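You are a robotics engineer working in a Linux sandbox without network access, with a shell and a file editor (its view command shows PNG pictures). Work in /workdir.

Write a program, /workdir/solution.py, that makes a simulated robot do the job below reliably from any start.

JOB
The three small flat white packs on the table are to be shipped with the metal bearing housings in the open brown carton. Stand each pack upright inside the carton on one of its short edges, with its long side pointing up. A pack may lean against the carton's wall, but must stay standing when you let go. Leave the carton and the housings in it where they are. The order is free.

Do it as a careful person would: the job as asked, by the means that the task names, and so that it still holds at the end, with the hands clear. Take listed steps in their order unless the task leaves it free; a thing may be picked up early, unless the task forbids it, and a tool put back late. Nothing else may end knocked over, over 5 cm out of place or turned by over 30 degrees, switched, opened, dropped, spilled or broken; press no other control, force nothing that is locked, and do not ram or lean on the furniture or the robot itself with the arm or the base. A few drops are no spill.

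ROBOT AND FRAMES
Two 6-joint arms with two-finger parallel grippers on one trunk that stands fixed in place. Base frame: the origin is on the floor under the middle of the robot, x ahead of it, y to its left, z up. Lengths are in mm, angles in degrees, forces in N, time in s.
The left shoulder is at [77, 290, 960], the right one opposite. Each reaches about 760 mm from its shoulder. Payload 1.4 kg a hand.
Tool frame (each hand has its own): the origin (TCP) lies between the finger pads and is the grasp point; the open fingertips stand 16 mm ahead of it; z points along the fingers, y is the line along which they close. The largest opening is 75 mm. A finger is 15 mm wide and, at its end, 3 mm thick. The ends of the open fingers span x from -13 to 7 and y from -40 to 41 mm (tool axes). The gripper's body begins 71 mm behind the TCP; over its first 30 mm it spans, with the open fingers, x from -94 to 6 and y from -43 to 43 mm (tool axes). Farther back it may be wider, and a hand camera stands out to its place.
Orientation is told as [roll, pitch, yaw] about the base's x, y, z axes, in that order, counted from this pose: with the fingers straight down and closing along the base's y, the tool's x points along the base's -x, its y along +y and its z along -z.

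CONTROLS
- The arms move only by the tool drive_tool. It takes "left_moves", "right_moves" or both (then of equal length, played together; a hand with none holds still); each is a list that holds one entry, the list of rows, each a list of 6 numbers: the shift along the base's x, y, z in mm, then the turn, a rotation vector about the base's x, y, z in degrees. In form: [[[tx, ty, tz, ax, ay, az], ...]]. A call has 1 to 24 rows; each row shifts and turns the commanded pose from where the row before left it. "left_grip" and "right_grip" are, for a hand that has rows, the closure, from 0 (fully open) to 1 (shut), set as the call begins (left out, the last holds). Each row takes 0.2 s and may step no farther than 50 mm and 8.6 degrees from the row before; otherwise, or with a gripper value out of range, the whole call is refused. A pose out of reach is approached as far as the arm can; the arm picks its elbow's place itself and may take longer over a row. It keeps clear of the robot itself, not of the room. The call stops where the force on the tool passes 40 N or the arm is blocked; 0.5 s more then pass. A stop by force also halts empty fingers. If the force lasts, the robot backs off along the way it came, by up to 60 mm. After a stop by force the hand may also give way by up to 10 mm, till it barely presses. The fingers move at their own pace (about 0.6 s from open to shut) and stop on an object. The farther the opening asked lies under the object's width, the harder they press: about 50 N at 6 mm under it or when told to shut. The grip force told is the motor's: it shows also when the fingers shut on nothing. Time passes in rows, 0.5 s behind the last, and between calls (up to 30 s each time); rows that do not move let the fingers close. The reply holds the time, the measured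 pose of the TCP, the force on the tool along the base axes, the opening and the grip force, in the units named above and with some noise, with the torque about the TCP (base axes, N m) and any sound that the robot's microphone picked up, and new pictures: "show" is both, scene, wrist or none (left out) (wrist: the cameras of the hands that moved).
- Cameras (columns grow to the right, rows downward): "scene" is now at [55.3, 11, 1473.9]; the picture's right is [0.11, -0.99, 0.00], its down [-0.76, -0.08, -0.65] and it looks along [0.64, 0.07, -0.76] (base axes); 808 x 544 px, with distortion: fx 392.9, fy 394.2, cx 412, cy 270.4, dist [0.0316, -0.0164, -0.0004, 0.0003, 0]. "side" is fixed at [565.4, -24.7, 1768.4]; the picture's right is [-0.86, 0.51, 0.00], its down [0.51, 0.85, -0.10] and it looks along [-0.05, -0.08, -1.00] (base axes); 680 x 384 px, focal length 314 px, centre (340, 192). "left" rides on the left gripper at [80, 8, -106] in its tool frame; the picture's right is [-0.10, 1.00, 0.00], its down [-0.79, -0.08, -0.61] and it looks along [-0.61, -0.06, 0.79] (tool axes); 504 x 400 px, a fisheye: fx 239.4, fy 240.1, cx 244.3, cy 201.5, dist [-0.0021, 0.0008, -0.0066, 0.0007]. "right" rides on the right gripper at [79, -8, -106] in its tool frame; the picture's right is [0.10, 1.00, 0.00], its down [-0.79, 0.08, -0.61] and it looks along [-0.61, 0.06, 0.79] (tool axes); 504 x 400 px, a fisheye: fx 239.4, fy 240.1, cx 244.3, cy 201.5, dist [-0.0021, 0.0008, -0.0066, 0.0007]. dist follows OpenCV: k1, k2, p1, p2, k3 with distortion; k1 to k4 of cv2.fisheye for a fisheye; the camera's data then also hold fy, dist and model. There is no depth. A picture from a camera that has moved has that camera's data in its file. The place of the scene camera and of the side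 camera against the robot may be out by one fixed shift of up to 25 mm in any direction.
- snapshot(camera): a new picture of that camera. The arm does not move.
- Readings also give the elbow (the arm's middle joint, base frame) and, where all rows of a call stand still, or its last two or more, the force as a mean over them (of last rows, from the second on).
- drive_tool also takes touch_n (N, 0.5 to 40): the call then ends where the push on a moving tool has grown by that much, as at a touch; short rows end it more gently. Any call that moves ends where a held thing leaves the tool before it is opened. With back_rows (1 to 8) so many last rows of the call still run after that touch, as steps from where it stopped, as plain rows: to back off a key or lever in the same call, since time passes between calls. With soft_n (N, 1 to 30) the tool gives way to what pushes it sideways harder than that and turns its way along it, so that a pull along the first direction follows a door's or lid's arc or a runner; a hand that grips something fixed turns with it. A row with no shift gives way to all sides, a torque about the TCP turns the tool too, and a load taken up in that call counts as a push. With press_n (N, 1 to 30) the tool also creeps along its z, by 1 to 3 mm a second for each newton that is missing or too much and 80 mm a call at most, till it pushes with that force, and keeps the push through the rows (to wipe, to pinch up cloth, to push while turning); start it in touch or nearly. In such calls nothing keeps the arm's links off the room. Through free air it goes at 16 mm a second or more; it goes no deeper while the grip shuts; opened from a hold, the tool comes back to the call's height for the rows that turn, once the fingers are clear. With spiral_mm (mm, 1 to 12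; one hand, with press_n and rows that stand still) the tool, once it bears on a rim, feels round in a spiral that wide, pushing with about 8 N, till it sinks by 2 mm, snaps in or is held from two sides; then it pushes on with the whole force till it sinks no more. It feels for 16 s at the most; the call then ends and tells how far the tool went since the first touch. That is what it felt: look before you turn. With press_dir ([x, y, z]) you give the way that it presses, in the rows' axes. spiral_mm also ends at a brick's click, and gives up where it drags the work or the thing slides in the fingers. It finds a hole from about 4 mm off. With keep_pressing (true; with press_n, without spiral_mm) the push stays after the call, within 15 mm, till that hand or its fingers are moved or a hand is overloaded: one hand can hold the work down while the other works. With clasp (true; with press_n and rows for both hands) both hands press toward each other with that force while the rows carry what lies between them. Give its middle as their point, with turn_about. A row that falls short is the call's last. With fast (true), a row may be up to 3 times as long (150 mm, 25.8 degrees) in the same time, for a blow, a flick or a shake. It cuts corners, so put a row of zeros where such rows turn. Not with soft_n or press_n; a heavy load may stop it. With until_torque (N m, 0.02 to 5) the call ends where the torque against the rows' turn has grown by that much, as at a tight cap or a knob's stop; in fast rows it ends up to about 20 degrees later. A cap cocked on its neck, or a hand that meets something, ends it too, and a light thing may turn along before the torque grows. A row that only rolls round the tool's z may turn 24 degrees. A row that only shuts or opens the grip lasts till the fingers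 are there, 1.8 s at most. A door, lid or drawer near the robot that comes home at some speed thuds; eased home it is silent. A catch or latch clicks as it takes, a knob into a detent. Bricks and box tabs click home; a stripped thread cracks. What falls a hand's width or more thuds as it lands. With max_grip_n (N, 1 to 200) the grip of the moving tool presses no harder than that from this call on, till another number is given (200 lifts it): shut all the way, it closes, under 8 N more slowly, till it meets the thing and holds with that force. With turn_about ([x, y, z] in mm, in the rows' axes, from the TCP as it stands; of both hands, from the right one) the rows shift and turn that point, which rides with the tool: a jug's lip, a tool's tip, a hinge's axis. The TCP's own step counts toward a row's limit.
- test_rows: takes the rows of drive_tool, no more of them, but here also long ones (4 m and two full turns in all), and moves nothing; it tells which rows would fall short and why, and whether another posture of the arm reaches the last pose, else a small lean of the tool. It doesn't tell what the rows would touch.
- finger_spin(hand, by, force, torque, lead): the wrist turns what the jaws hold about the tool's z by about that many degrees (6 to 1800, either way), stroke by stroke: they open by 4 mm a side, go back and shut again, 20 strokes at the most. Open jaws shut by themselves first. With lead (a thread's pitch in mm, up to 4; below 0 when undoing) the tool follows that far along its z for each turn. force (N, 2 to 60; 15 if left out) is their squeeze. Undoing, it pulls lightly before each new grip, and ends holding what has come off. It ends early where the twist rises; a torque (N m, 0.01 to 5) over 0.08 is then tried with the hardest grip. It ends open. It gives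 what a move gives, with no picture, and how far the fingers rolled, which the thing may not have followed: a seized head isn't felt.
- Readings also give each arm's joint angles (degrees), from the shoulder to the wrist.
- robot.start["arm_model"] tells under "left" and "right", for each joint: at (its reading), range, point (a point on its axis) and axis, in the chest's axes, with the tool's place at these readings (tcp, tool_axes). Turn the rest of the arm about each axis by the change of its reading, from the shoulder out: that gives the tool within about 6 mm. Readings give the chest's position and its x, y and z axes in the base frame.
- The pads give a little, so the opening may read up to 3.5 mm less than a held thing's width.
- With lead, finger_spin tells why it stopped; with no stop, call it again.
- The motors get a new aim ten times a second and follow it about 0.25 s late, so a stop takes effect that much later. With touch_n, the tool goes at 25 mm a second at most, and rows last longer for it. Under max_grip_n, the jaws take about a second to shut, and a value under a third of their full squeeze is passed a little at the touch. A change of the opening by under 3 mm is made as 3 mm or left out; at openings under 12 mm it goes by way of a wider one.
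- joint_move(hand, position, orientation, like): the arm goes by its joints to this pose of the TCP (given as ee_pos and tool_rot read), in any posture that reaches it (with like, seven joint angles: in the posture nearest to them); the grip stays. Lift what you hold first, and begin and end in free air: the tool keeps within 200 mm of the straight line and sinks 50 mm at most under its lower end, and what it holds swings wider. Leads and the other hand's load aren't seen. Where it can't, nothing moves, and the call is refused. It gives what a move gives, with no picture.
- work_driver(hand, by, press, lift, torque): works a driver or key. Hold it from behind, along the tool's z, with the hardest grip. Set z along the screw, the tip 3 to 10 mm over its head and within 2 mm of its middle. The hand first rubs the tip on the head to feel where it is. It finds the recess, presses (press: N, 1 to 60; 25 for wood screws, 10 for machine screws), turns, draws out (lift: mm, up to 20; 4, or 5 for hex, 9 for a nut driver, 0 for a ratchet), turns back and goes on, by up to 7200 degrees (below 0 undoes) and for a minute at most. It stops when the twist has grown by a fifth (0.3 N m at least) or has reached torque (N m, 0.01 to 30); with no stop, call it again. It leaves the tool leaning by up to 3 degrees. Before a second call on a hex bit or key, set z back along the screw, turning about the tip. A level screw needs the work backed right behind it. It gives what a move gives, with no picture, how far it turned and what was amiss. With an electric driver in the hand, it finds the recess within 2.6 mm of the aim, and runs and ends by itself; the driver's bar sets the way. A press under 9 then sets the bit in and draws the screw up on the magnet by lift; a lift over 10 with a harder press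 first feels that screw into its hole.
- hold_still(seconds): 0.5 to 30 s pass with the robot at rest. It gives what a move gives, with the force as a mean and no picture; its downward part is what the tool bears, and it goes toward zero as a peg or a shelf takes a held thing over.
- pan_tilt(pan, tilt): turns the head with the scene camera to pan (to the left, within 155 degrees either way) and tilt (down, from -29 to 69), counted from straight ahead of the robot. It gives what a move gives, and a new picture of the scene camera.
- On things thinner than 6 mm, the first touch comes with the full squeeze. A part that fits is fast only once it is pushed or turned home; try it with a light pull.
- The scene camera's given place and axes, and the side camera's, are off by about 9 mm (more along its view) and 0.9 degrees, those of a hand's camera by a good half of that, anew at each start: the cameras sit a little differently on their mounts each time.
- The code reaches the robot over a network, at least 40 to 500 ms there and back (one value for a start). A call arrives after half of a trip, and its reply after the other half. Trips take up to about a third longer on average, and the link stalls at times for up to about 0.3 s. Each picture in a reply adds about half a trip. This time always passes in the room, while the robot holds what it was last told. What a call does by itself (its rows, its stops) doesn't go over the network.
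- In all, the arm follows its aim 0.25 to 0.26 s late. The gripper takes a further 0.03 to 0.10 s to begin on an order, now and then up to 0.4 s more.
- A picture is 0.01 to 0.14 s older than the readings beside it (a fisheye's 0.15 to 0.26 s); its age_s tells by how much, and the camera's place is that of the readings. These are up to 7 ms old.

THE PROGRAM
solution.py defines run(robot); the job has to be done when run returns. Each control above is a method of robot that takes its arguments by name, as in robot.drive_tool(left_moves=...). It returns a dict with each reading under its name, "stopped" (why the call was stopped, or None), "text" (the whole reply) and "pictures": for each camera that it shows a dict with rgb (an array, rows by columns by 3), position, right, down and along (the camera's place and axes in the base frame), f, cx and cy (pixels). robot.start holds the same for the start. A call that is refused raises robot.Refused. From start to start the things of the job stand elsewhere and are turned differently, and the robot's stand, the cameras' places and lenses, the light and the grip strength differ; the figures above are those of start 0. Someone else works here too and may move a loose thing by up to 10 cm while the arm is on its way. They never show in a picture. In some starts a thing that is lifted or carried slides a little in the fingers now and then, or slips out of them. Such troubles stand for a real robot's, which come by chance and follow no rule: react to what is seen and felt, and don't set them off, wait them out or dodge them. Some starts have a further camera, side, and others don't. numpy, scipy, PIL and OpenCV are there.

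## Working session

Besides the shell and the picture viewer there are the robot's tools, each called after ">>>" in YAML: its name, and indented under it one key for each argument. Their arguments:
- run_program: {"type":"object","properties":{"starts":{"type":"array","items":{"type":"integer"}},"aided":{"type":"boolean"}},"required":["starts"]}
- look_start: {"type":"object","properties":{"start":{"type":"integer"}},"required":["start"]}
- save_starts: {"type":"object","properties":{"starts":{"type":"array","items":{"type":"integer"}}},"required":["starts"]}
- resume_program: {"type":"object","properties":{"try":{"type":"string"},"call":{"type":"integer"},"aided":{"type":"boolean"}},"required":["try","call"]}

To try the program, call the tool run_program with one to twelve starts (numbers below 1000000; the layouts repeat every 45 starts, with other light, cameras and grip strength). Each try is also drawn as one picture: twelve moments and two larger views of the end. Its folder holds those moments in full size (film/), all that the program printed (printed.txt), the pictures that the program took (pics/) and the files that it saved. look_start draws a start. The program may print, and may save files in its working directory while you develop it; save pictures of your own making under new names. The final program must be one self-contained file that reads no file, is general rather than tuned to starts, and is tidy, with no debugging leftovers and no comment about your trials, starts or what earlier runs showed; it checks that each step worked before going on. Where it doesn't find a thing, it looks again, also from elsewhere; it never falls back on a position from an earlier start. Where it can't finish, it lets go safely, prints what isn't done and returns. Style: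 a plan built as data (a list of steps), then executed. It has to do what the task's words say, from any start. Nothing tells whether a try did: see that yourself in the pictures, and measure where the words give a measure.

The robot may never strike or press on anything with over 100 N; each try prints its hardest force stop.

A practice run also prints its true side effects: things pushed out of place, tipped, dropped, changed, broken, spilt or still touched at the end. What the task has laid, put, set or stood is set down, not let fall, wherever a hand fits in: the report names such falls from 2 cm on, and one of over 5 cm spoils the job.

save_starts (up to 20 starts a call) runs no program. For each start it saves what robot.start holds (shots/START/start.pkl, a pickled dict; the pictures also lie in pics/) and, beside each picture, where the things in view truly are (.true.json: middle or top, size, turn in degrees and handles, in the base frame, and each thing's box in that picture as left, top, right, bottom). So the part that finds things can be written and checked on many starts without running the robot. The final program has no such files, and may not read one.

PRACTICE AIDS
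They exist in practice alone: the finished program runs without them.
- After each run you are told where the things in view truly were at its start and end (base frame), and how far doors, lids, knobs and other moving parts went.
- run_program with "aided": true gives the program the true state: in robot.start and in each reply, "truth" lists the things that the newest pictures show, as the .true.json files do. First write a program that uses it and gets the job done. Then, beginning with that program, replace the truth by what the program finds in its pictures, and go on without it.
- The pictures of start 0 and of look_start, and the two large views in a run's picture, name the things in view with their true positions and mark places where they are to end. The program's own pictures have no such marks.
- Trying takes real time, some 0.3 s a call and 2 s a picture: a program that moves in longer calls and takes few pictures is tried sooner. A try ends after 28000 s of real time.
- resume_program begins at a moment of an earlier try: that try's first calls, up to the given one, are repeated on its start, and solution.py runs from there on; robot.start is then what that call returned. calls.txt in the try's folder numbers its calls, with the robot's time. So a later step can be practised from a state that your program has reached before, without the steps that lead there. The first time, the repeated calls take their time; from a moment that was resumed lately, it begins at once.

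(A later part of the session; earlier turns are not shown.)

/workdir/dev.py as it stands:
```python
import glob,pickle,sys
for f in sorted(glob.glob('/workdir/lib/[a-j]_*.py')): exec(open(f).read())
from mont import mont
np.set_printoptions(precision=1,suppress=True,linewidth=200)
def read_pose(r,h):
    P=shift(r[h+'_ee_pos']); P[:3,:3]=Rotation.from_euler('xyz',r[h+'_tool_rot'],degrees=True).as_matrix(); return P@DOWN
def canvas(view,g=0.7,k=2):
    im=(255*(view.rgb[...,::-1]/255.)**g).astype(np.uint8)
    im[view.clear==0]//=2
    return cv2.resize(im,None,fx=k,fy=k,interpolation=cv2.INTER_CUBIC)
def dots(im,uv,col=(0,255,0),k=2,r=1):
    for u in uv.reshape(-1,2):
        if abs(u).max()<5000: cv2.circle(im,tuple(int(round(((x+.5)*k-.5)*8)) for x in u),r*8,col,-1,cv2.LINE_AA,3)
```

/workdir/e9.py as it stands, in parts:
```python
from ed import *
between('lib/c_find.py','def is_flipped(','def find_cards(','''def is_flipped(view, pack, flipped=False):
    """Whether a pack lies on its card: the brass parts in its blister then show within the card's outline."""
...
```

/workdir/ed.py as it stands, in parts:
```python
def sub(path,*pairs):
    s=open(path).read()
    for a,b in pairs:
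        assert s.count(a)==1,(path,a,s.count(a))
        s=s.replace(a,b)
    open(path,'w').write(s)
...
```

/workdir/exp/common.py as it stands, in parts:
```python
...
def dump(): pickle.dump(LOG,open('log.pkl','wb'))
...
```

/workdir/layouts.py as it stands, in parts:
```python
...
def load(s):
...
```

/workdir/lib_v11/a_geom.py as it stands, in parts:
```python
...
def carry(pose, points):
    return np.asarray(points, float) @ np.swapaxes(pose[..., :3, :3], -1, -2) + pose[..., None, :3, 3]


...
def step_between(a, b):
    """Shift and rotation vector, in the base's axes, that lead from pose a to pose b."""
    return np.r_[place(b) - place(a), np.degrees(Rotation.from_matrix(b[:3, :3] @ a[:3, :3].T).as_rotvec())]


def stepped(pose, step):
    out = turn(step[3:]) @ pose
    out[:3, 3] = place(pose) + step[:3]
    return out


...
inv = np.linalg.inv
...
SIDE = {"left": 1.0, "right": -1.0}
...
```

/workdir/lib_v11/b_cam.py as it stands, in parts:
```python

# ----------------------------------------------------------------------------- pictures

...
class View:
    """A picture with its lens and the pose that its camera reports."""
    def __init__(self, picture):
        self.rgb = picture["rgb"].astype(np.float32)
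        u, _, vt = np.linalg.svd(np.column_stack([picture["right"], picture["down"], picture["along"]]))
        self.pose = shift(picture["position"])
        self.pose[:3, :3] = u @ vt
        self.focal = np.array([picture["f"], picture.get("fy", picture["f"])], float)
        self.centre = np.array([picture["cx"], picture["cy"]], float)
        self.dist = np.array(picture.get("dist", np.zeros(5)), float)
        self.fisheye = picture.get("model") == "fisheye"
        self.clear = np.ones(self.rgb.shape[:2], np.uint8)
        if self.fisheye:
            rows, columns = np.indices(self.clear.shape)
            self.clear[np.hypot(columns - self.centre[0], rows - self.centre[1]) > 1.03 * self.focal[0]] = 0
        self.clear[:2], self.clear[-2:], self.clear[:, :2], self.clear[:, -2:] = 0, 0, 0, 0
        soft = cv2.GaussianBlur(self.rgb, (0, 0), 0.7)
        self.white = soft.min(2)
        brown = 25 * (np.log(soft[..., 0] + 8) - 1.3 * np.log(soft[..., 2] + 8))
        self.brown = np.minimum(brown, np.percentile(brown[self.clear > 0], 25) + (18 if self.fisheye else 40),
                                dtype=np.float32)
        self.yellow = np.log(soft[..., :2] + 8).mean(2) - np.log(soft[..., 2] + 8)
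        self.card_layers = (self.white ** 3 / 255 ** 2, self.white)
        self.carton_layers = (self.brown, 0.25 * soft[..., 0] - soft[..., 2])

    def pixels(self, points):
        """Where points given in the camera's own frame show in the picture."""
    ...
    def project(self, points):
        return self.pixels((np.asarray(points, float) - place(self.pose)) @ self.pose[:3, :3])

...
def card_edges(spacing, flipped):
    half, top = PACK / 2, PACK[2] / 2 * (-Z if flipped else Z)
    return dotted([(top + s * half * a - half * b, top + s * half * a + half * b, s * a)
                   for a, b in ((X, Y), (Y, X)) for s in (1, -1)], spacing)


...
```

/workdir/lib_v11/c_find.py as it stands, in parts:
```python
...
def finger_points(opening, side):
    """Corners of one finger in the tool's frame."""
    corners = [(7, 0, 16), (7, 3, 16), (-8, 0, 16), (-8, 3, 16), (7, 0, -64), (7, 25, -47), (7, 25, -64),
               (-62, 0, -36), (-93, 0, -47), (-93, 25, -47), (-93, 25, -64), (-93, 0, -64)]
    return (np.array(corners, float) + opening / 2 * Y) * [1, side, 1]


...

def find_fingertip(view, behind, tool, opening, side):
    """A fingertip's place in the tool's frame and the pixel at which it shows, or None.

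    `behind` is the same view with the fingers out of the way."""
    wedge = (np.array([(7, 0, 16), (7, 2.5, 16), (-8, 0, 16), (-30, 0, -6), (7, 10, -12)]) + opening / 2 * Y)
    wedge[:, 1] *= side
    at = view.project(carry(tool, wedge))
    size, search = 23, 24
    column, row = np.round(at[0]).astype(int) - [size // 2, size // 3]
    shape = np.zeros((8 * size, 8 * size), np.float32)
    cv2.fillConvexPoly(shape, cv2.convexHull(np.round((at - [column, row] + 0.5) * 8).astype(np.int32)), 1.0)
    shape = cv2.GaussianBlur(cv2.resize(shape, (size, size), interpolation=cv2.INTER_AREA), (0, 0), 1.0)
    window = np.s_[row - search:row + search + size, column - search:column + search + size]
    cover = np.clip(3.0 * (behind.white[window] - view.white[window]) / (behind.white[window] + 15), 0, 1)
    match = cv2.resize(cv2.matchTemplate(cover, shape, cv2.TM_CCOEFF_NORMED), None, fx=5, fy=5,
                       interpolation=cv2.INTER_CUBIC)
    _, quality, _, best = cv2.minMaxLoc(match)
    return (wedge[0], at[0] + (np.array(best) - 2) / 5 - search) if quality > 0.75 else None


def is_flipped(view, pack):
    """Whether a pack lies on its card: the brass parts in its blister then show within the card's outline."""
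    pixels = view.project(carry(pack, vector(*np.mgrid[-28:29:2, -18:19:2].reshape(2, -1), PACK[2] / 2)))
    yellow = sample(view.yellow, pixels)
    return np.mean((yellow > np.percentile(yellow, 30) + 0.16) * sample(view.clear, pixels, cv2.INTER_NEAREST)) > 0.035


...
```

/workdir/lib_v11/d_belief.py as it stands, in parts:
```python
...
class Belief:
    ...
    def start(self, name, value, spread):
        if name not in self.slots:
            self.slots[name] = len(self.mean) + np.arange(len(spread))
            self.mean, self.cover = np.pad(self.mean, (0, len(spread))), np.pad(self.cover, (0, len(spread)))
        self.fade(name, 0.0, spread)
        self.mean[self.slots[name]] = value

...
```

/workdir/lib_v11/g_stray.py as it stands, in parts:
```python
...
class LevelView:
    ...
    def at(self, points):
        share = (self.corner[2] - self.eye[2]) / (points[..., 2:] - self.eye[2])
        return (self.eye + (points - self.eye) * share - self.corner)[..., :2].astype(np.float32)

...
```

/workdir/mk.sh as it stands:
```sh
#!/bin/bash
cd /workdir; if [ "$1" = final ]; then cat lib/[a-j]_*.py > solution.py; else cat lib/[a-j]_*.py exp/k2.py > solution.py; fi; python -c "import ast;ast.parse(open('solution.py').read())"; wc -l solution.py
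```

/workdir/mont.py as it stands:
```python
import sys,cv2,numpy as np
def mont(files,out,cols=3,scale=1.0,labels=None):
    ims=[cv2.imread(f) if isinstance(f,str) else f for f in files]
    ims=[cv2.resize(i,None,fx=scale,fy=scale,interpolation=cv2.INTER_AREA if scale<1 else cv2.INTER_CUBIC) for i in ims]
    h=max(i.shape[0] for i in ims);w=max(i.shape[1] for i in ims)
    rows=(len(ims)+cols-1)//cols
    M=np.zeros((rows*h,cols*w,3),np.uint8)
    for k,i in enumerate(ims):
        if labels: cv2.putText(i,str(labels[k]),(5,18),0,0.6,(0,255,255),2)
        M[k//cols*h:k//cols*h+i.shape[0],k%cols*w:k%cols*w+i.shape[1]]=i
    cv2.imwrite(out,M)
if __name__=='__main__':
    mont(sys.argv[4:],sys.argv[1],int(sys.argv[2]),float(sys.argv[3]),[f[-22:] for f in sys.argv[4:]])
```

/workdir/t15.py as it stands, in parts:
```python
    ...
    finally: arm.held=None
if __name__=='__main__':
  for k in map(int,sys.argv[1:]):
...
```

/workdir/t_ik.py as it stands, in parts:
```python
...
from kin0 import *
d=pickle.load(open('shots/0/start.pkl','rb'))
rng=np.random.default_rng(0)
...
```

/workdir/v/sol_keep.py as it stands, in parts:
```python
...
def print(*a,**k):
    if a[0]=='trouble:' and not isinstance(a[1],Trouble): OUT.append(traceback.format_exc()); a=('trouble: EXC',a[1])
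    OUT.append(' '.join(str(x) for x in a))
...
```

View /workdir/v/a.png

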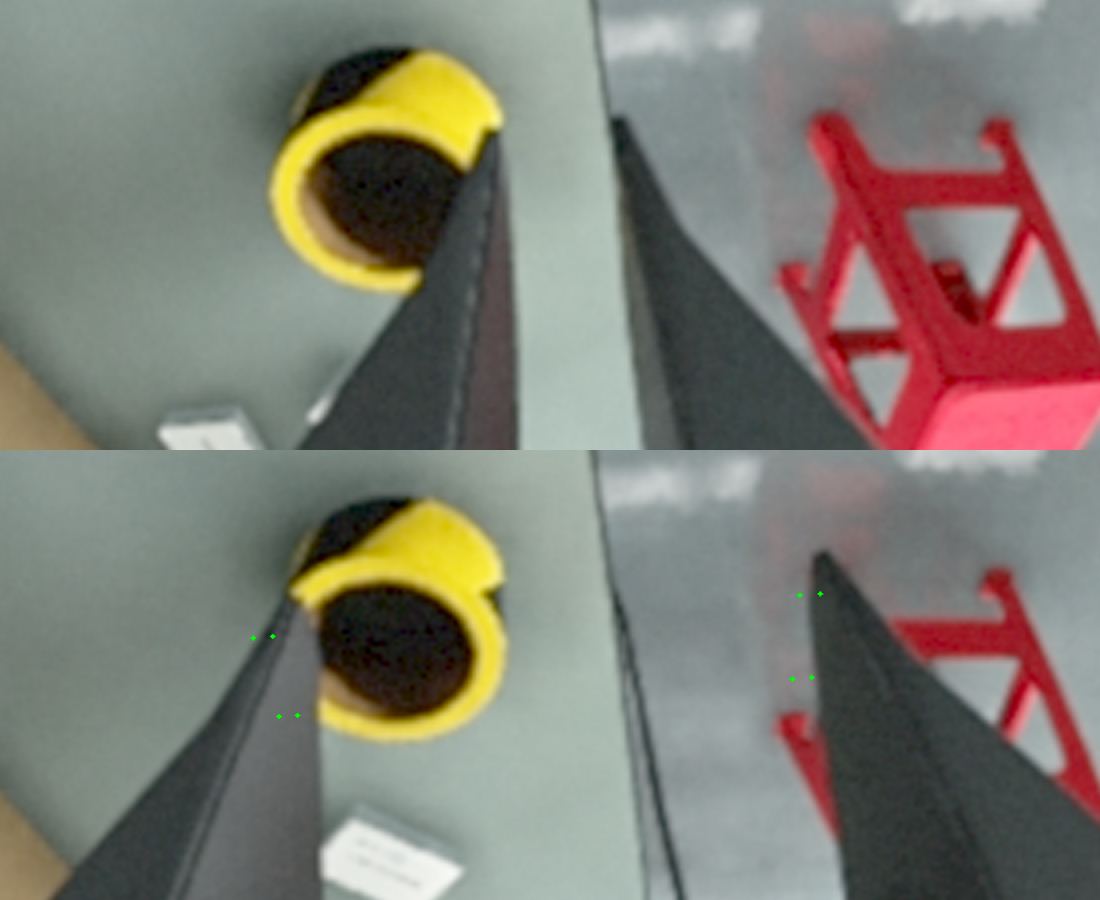

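```bash
cd /workdir && cat > t104.py <<'E'
from dev import *
import json,os,re
from PIL import Image
from scipy.optimize import least_squares
def pic(p):
    d=json.load(open(p+'.json')); d['rgb']=np.array(Image.open(p+'.png').convert('RGB')); return d
def pairs(run):
    # consecutive pictures of one hand from the same place
    out=[]
    for hand in SIDE:
        fs=sorted(glob.glob(f'{run}/pics/*_{hand}.json'))[1:14]
        js=[json.load(open(f)) for f in fs]
        for a,b,fa,fb in zip(js,js[1:],fs,fs[1:]):
            if np.linalg.norm(np.subtract(a['position'],b['position']))<1.0 and int(os.path.basename(fb)[:3])-int(os.path.basename(fa)[:3])<=4: out.append((hand,fa[:-5],fb[:-5]))
    return out
LENS={}
for h in SIDE:
    st=pickle.load(open('shots/0/start.pkl','rb')); LENS[h]=inv(read_pose(st,h))@View(st['pictures'][h]).pose
if __name__=='__main__':
  data=[]
  for run in sorted(glob.glob('runs/05[2-5]*')+glob.glob('runs/04[5-9]*')):
    for hand,a,b in pairs(run): data.append((run,hand,a,b))
  pickle.dump(data,open('tips.pkl','wb')); print(len(data))
E
OMP_NUM_THREADS=1 python t104.py; python - <<'E'
import pickle,numpy as np
for k in (0,5,17,30):
    st=pickle.load(open(f'/workdir/shots/{k}/start.pkl','rb')); print(k,[ (h,round(st['pictures'][h]['f'],1),st['pictures'][h]['cx']) for h in ('left','right')])
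E
cat runs/055_start262/pics/005_left.json | head -c 700
```

```text
92
0 [('left', 239.4, 244.3), ('right', 239.4, 244.3)]
5 [('left', 239.4, 244.3), ('right', 239.4, 244.3)]
17 [('left', 239.4, 244.3), ('right', 239.4, 244.3)]
30 [('left', 239.4, 244.3), ('right', 239.4, 244.3)]
{"position": [180.4, 459.7, 1107.3], "right": [0.0964, 0.9953, -0.0016], "down": [0.7853, -0.0751, 0.6145], "along": [0.6115, -0.0605, -0.7889], "f": 239.4, "cx": 244.3, "cy": 201.5, "fy": 240.1, "dist": [-0.0021, 0.0008, -0.0066, 0.0007], "model": "fisheye", "age_s": 0.219}
```

```bash
cd /workdir && cat > t105.py <<'E'
from t104 import *
import inspect
src=open('lib/c_find.py').read(); src=src[src.index('def find_fingertip'):src.index('def is_flipped')]
exec(src.replace("return (wedge[0], at[0] + (np.array(best) - 2) / 5 - search) if quality > 0.75 else None","return wedge[0], at[0] + (np.array(best) - 2) / 5 - search, quality,(np.array(best) - 2) / 5 - search"))
rows=[]
for run,hand,a,b in pickle.load(open('tips.pkl','rb')):
    B,V=View(pic(a)),View(pic(b)); V.pose=LENS[hand]
    f=[find_fingertip(V,B,np.eye(4),75,s) for s in (1,-1)]
    if min(x[2] for x in f)<0.7: continue
    tips=np.array([x[0] for x in f]); px=np.array([x[1] for x in f]); sp=np.array([4,4,8,.5,.5,.5])
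    res=lambda m:(V.pixels(carry(inv(LENS[hand]@stepped(np.eye(4),m)),tips))-px).ravel()/0.8
    m=least_squares(lambda m:np.r_[res(m),m/sp],np.zeros(6)).x
    rows.append((np.sum(res(m)**2),np.sum((m/sp)**2),run[5:],hand,os.path.basename(a),os.path.basename(b),[round(x[2],2) for x in f],f[0][3],f[1][3],m[:3]))
rows.sort(key=lambda r:-r[0]); print(len(rows))
for r in rows[:14]: print('%.1f %.1f'%r[:2],*r[2:])
print(np.round([r[0] for r in rows],1))
E
OMP_NUM_THREADS=1 python t105.py
```

```text
84
510.2 457.4 055_start249 left 007_left 010_left [0.73, 0.83] [16.8 24.4] [ 21.8 -24.4] [-11.3   1.   -2. ]
139.4 132.1 053_start235 left 005_left 008_left [0.98, 0.83] [-0.2 -0.8] [ 2.6 24.4] [-0.5 -5.9  1. ]
105.8 86.4 053_start246 left 005_left 008_left [0.97, 0.89] [-12.2  -3.4] [ 0.  16.4] [  3.8  -1.7 -11.4]
103.1 101.6 053_start244 left 006_left 009_left [0.97, 0.77] [0.8 2.4] [ 1.4 24.4] [-0.4 -7.   2.6]
51.4 65.5 052_start230 left 005_left 008_left [0.97, 0.77] [-6.2  4.6] [-15.6  22.4] [ 6.  -7.5 12.8]
39.4 40.4 055_start261 left 004_left 007_left [0.97, 0.88] [-6.8 -5.2] [-9.4  9.4] [ 4.6 -1.1  5.3]
27.6 30.5 055_start259 left 005_left 008_left [0.98, 0.74] [-2.6  9.4] [-2.6 20.6] [ 1.6 -7.9  1.1]
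27.2 82.5 053_start239 left 005_left 008_left [1.09, 0.74] [24.4 -1. ] [-24.4  19.4] [ 0.3 -8.3 43.2]
18.9 32.1 055_start258 left 005_left 008_left [0.99, 0.71] [-0.8  5.6] [-16.2  17.6] [ 4.5 -7.3 17.4]
16.3 15.7 052_start233 right 019_right 021_right [0.73, 0.98] [5.2 5.6] [ 5.4 -3.4] [-3.1 -0.4  1.2]
14.6 20.6 053_start244 left 103_left 105_left [1.1, 0.95] [10.4 11. ] [ 8.4 19. ] [-5.2 -8.3  2.7]
11.4 10.7 052_start229 left 004_left 007_left [0.98, 0.79] [-5.6  1.4] [-1.4  8.2] [ 2.1 -2.  -4.2]
10.9 12.6 055_start260 left 097_left 099_left [0.92, 0.89] [1.6 0.4] [-4.4  8.4] [ 0.8 -2.9  7.5]
9.5 28.3 052_start240 left 005_left 008_left [0.98, 0.92] [0.4 6.6] [24.4 -1. ] [ -8.3   1.8 -34.2]
[510.2 139.4 105.8 103.1  51.4  39.4  27.6  27.2  18.9  16.3  14.6  11.4  10.9   9.5   9.2   4.1   3.4   3.3   2.5   2.5   2.2   2.2   1.4   0.9   0.8   0.8   0.6   0.4   0.3   0.3   0.3   0.3   0.3
   0.3   0.3   0.3   0.3   0.2   0.2   0.2   0.2   0.2   0.2   0.2   0.2   0.2   0.2   0.2   0.1   0.1   0.1   0.1   0.1   0.1   0.1   0.1   0.1   0.1   0.1   0.1   0.1   0.1   0.1   0.1   0.1   0.1
   0.1   0.1   0.    0.    0.    0.    0.    0.    0.    0.    0.    0.    0.    0.    0.    0.    0.    0. ]
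```

```bash
cd /workdir && cat >> t105.py <<'E'
for r in rows:
    if '262' in r[2] or 1<r[0]<9.4: print('%.1f %.1f'%r[:2],*r[2:])
for k in (1,5,17,30,37):
    st=pickle.load(open(f'shots/{k}/start.pkl','rb')); print(k,step_between(LENS['left'],inv(read_pose(st,'left'))@View(st['pictures']['left']).pose))
E
OMP_NUM_THREADS=1 python t105.py | tail -16
```

```text
   0.1   0.1   0.    0.    0.    0.    0.    0.    0.    0.    0.    0.    0.    0.    0.    0.    0.    0. ]
9.2 9.0 055_start261 left 159_left 161_left [0.95, 0.97] [-6.8  2. ] [-0.2 -4.6] [ 2.   1.4 -8.5]
4.1 5.5 053_start244 right 020_right 022_right [0.92, 0.99] [2.2 2.4] [-5.4 -2.8] [ 0.9 -0.7  8.9]
3.4 9.4 055_start252 right 019_right 021_right [0.93, 0.98] [ 4.  18.4] [ 0.6 14.4] [-1.3 -9.1  3.9]
3.3 5.7 053_start245 left 118_left 120_left [0.89, 0.99] [9.6 8.6] [6.4 4.4] [-4.5 -3.9  3. ]
2.5 2.6 046_start193 left 005_left 008_left [0.98, 0.76] [-3.6 -0.4] [-3.6 -3.6] [ 2.   1.  -0.1]
2.5 2.6 047_start193 left 005_left 008_left [0.98, 0.76] [-3.6 -0.4] [-3.6 -3.6] [ 2.   1.  -0.1]
2.2 2.4 045_start193 left 005_left 008_left [0.98, 0.81] [-3.6 -0.4] [-3.8 -3.4] [2.1 0.9 0.2]
2.2 2.4 048_start193 left 005_left 008_left [0.98, 0.75] [-3.6 -0.6] [-3.6 -3.6] [ 2.   1.1 -0.1]
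1.4 2.1 055_start262 right 024_right 026_right [0.98, 0.97] [-5.6  0.2] [ 0.4 -1.6] [ 1.5  1.2 -7.1]
0.1 9.5 055_start262 left 005_left 008_left [0.76, 0.82] [ 6.6 18.6] [-3.2 18.6] [ -0.9 -10.8  10.1]
1 [-0.3 -0.2  0.1 -0.   0.2 -0.1]
5 [-0.3 -0.4  0.1  0.  -0.  -0.2]
17 [-0.1  0.3 -0.1  0.   0.1 -0. ]
30 [-0.4  0.4 -0.1 -0.1  0.  -0. ]
37 [-0.1 -0.1 -0.2 -0.1  0.2 -0. ]
```

```bash
cd /workdir && cat > t106.py <<'E'
from t104 import *
src=open('lib/c_find.py').read(); src=src[src.index('def find_fingertip'):src.index('def is_flipped')]
src=src.replace("return (wedge[0], at[0] + (np.array(best) - 2) / 5 - search) if quality > 0.75 else None","return wedge[0], at[0] + (np.array(best) - 2) / 5 - search, quality,(np.array(best) - 2) / 5 - search")
old="cover = np.clip(3.0 * (behind.white[window] - view.white[window]) / (behind.white[window] + 15), 0, 1)"
assert old in src
V_={'old':old,
'max':"before, after = (cv2.GaussianBlur(v.rgb[window], (0, 0), 0.7) for v in (behind, view)); cover = np.clip(3.0 * (before - after) / (before + 15), 0, 1).max(2)",
'abs':"before, after = (cv2.GaussianBlur(v.rgb[window], (0, 0), 0.7) for v in (behind, view)); cover = np.clip(3.0 * abs(before - after).sum(2) / (np.maximum(before,after).sum(2) + 45), 0, 1)",
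'abs4':"before, after = (cv2.GaussianBlur(v.rgb[window], (0, 0), 0.7) for v in (behind, view)); cover = np.clip(4.0 * abs(before - after).sum(2) / (np.maximum(before,after).sum(2) + 45), 0, 1)",
}
data=[(run,hand,a,b,View(pic(a)),View(pic(b))) for run,hand,a,b in pickle.load(open('tips.pkl','rb')) if int(os.path.basename(a)[:3])<40]
R={}
for name,line in V_.items():
  exec(src.replace(old,line)); rows=[]
  for run,hand,a,b,B,V in data:
    V.pose=LENS[hand]
    f=[find_fingertip(V,B,np.eye(4),75,s) for s in (1,-1)]
    tips=np.array([x[0] for x in f]); px=np.array([x[1] for x in f]); sp=np.array([4,4,8,.5,.5,.5])
    res=lambda m:(V.pixels(carry(inv(LENS[hand]@stepped(np.eye(4),m)),tips))-px).ravel()/0.8
    m=least_squares(lambda m:np.r_[res(m),m/sp],np.zeros(6)).x
    rows.append((min(x[2] for x in f),np.sum(res(m)**2),np.sum((m/sp)**2),m[:3],run[5:]+hand))
  R[name]=rows
  for q in (0.75,0.85,0.9,0.93):
    g=[r for r in rows if r[0]>q]; print(name,q,len(g),'of',len(rows),'resid>1:',[(round(r[0],2),round(r[1],1),round(r[2])) for r in g if r[1]>1])
d=np.array([a[3]-b[3] for a,b in zip(R['old'],R['abs']) if min(a[0],b[0])>0.95]); print(d.mean(0),d.std(0))
for n in R: print(n,[r for r in R[n] if '262l' in r[4]])
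E
OMP_NUM_THREADS=1 python t106.py | sed 's/np.float64//g'
```

```text
old 0.75 70 of 81 resid>1: [(0.81, (2.2), 2), (0.76, (2.5), 3), (0.76, (2.5), 3), (0.79, (11.4), 11), (0.77, (51.4), 66), (0.92, (9.5), 28), (0.83, (139.4), 132), (0.77, (103.1), 102), (0.92, (4.1), 5), (0.89, (105.8), 86), (0.93, (3.4), 9), (0.88, (39.4), 40), (0.97, (1.4), 2)]
old 0.85 57 of 81 resid>1: [(0.92, (9.5), 28), (0.92, (4.1), 5), (0.89, (105.8), 86), (0.93, (3.4), 9), (0.88, (39.4), 40), (0.97, (1.4), 2)]
old 0.9 51 of 81 resid>1: [(0.92, (9.5), 28), (0.92, (4.1), 5), (0.93, (3.4), 9), (0.97, (1.4), 2)]
old 0.93 46 of 81 resid>1: [(0.93, (3.4), 9), (0.97, (1.4), 2)]
max 0.75 75 of 81 resid>1: [(0.87, (38.4), 35), (0.77, (8.1), 11), (0.78, (93.3), 78), (0.77, (78.8), 71), (0.92, (51.9), 51), (0.8, (76.7), 74), (0.91, (4.4), 6), (0.88, (106.4), 87), (0.88, (51.4), 53), (0.93, (2.5), 8), (0.8, (5.0), 5)]
max 0.85 65 of 81 resid>1: [(0.87, (38.4), 35), (0.92, (51.9), 51), (0.91, (4.4), 6), (0.88, (106.4), 87), (0.88, (51.4), 53), (0.93, (2.5), 8)]
max 0.9 56 of 81 resid>1: [(0.92, (51.9), 51), (0.91, (4.4), 6), (0.93, (2.5), 8)]
max 0.93 51 of 81 resid>1: [(0.93, (2.5), 8)]
abs 0.75 78 of 81 resid>1: [(0.84, (1.1), 1), (0.79, (1.1), 1), (0.79, (1.1), 1), (0.79, (1.1), 1), (0.94, (2.5), 6), (0.82, (3.5), 5), (0.84, (2.1), 3), (0.94, (2.3), 8), (0.75, (4.1), 5)]
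abs 0.85 65 of 81 resid>1: [(0.94, (2.5), 6), (0.94, (2.3), 8)]
abs 0.9 58 of 81 resid>1: [(0.94, (2.5), 6), (0.94, (2.3), 8)]
abs 0.93 51 of 81 resid>1: [(0.94, (2.5), 6), (0.94, (2.3), 8)]
abs4 0.75 77 of 81 resid>1: [(0.84, (1.7), 2), (0.79, (1.7), 2), (0.79, (1.7), 2), (0.78, (1.7), 2), (0.92, (4.3), 8), (0.85, (2.1), 2), (0.91, (2.9), 8), (0.78, (3.7), 4), (0.97, (1.6), 2)]
abs4 0.85 64 of 81 resid>1: [(0.92, (4.3), 8), (0.91, (2.9), 8), (0.97, (1.6), 2)]
abs4 0.9 50 of 81 resid>1: [(0.92, (4.3), 8), (0.91, (2.9), 8), (0.97, (1.6), 2)]
abs4 0.93 45 of 81 resid>1: [(0.97, (1.6), 2)]
[0. 0. 0.] [0.  0.1 0.2]
old [(0.7586377263069153, (0.11117296911434082), (9.481608914972117), array([ -0.9, -10.8,  10.1]), '055_start262left')]
max [(0.8381932973861694, (0.11672301225298062), (2.1307675703197404), array([-3.8, -3.5,  3.5]), '055_start262left')]
abs [(0.9215809106826782, (0.16611903832785893), (2.2037550517519406), array([-4. , -3.5,  3. ]), '055_start262left')]
abs4 [(0.8861570358276367, (0.4184818660694792), (2.3375115981772936), array([-4.1, -3.2,  2.3]), '055_start262left')]
```

```bash
cd /workdir && python - <<'E'
from ed import *
sub('lib/c_find.py',
("""    cover = np.clip(3.0 * (behind.white[window] - view.white[window]) / (behind.white[window] + 15), 0, 1)
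""","""    before, after = (cv2.GaussianBlur(picture.rgb[window], (0, 0), 0.7) for picture in (behind, view))
    cover = np.clip(3.0 * abs(before - after).sum(2) / (np.maximum(before, after).sum(2) + 45), 0, 1)
"""),("if quality > 0.75 else None","if quality > 0.85 else None"))
E
grep -n -E "tips|^#|trouble" runs/055_start249/log.txt | cut -c1-110 | head -40; sed -n '86,100p' runs/055_start249/log.txt | cut -c1-150
```

```text
1:#0 t0 survey the table
3:#4 t6.2 orient the left arm left
4:  tips False [0. 0. 0. 0. 0. 0.]
11:#16 t24.4 orient the right arm right
12:  tips True [-3.  -2.6 -6.3  0.1 -0.1  0. ]
15:#25 t39.1 survey the table
17:#27 t42.2 grip the pack with the right hand right 0
20:trouble: the right hand does not see the pack where it was
21:#33 t74.4 survey the table
23:#35 t78.0 grip the pack with the left hand left 2
25:  tips True [-0.8 -4.2  6.  -0.7  0.6 -0.2]
29:#53 t122.7 turn the pack upright left -9
32:trouble: the pack slipped out of the fingers
33:#55 t126.1 survey the table
35:#57 t128.6 grip the pack with the left hand left 2
40:#70 t168.1 turn the pack upright left -9
54:#101 t208.0 stand the pack in the carton left cost=0.9 wall=3.0 along=-36.0 tip=6.0 lean=6.0 rest=3.0 drop=
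63:#123 t240.8 check that the pack stands cost=0.9 wall=3.0 along=-36.0 tip=6.0 lean=6.0 rest=3.0 drop=0.0 arc
66:#127 t247.3 grip the pack with the right hand right 1
70:#142 t270.5 turn the pack upright right -9
79:#159 t292.6 stand the pack in the carton right cost=1.4 wall=1.0 along=-30.0 tip=-6.0 lean=6.0 rest=3.0 dro
88:#184 t326.9 check that the pack stands cost=1.4 wall=1.0 along=-30.0 tip=-6.0 lean=6.0 rest=3.0 drop=0.0 ar
91:#189 t334.7 grip the pack with the left hand left 0
96:trouble: the left hand does not get down to the pack
97:#202 t352.5 survey the table
121:#229 t399.7 grip the pack with the left hand left 0
125:#241 t428.4 turn the pack upright left -5
136:#258 t450.9 stand the pack in the carton left cost=1.0 wall=1.0 along=36.0 tip=-6.0 lean=2.0 rest=3.0 drop
145:#279 t482.6 check that the pack stands cost=1.0 wall=1.0 along=36.0 tip=-6.0 lean=2.0 rest=3.0 drop=0.0 ar
148:#283 t488.9 check that the pack stands cost=0.9 wall=3.0 along=-43.0 tip=6.0 lean=6.0 rest=3.0 drop=0.0 ar
151:#286 t493.5 check that the pack stands cost=1.4 wall=1.0 along=-27.0 tip=-6.0 lean=6.0 rest=3.0 drop=0.0 a
    lower #178 n2 off [-0.1 -0.1 -3.7] F [ 1.6  0.9 -1.1] w 49.9 q 63
    lower #181 n2 off [ 0.7 -0.5 -1.4] F [2.4 1.3 0.1] w 49.9 q 62
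#184 t326.9 check that the pack stands cost=1.4 wall=1.0 along=-30.0 tip=-6.0 lean=6.0 rest=3.0 drop=0.0 arch=10.0 slope=1.0 inward=28.0 hand=right ou
  [32] carton 0.99  [504.7 -50.7 -27.9]
  standing 1.00/0.74 [  1. -27.   5.]  est(c) [ 30. -57.  38.] true-est [-3.3 -0.1  0. ] tilt 90
#189 t334.7 grip the pack with the left hand left 0
  [33] pack 1  [658.8 189.8 138.6] est(c) [ 23.6 284.7   8. ] true-est [-2.9  5.8  0. ] tilt 0
  [34] pack 1  [659.4 189.3 138.7] est(c) [ 24.  284.6   8. ] true-est [-3.2  5.9  0. ] tilt 0
  [35] pack 1  [660.3 189.1 138.7] est(c) [ 24.6 284.9   8. ] true-est [-3.8  5.6  0. ] tilt 0
    grip #201 n3 off [ 8.7  2.2 19. ] F [ 0.1  0.6 10.7] w 65.8 q 68
trouble: the left hand does not get down to the pack
#202 t352.5 survey the table
  [36] carton 0.99  [505.  -51.1 -28. ]
  [37] carton 1.00  [505.  -51.3 -28. ]
  [38] carton 0.97  [505.1 -51.6 -28. ]
```

```bash
cd /workdir && cat > t107.py <<'E'
from dev import *
run=sys.argv[1]; L=pickle.load(open(f'runs/{run}/log.pkl','rb')); ims=[]
for i in map(int,sys.argv[2:]):
    e=L[i]; v=View(e['pic']); v.pose=e['cam']; im=canvas(v,0.7,1)
    if 'pack' in e: dots(im,v.project(carry(e['pack'],card_edges(6.0,False)[0])),k=1)
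    for s in (1,-1): dots(im,v.project(carry(e['tool'],finger_points(e['opening'],s)[:4])),(0,0,255),k=1)
    ims.append(im[:,30:470])
cv2.imwrite('v/a.png',np.hstack(ims))
E
OMP_NUM_THREADS=1 python t107.py 055_start249 33 34 35; sed -n '121,124p' runs/055_start249/log.txt | cut -c1-130
```

```text
#229 t399.7 grip the pack with the left hand left 0
  [51] pack 1  [658.7 192.2 -40.9] est(c) [ 32.7 283.1   8. ] true-est [-11.9   7.4   0. ] tilt 0
  [52] pack 1  [659.1 192.4 -40.7] est(c) [ 33.  283.4   8. ] true-est [-12.2   7.1   0. ] tilt 0
  [53] pack 1  [659.8 192.  -40.9] est(c) [ 33.6 283.4   8. ] true-est [-12.8   7.1   0. ] tilt 0
```

View /workdir/v/a.png

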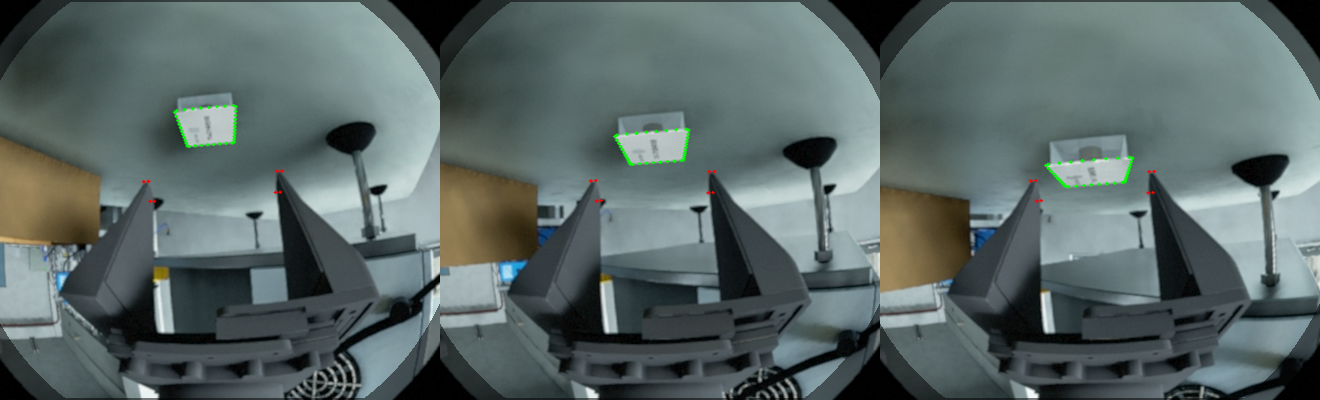

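```bash
cd /workdir && ./mk.sh
```

```text
2395 solution.py
```

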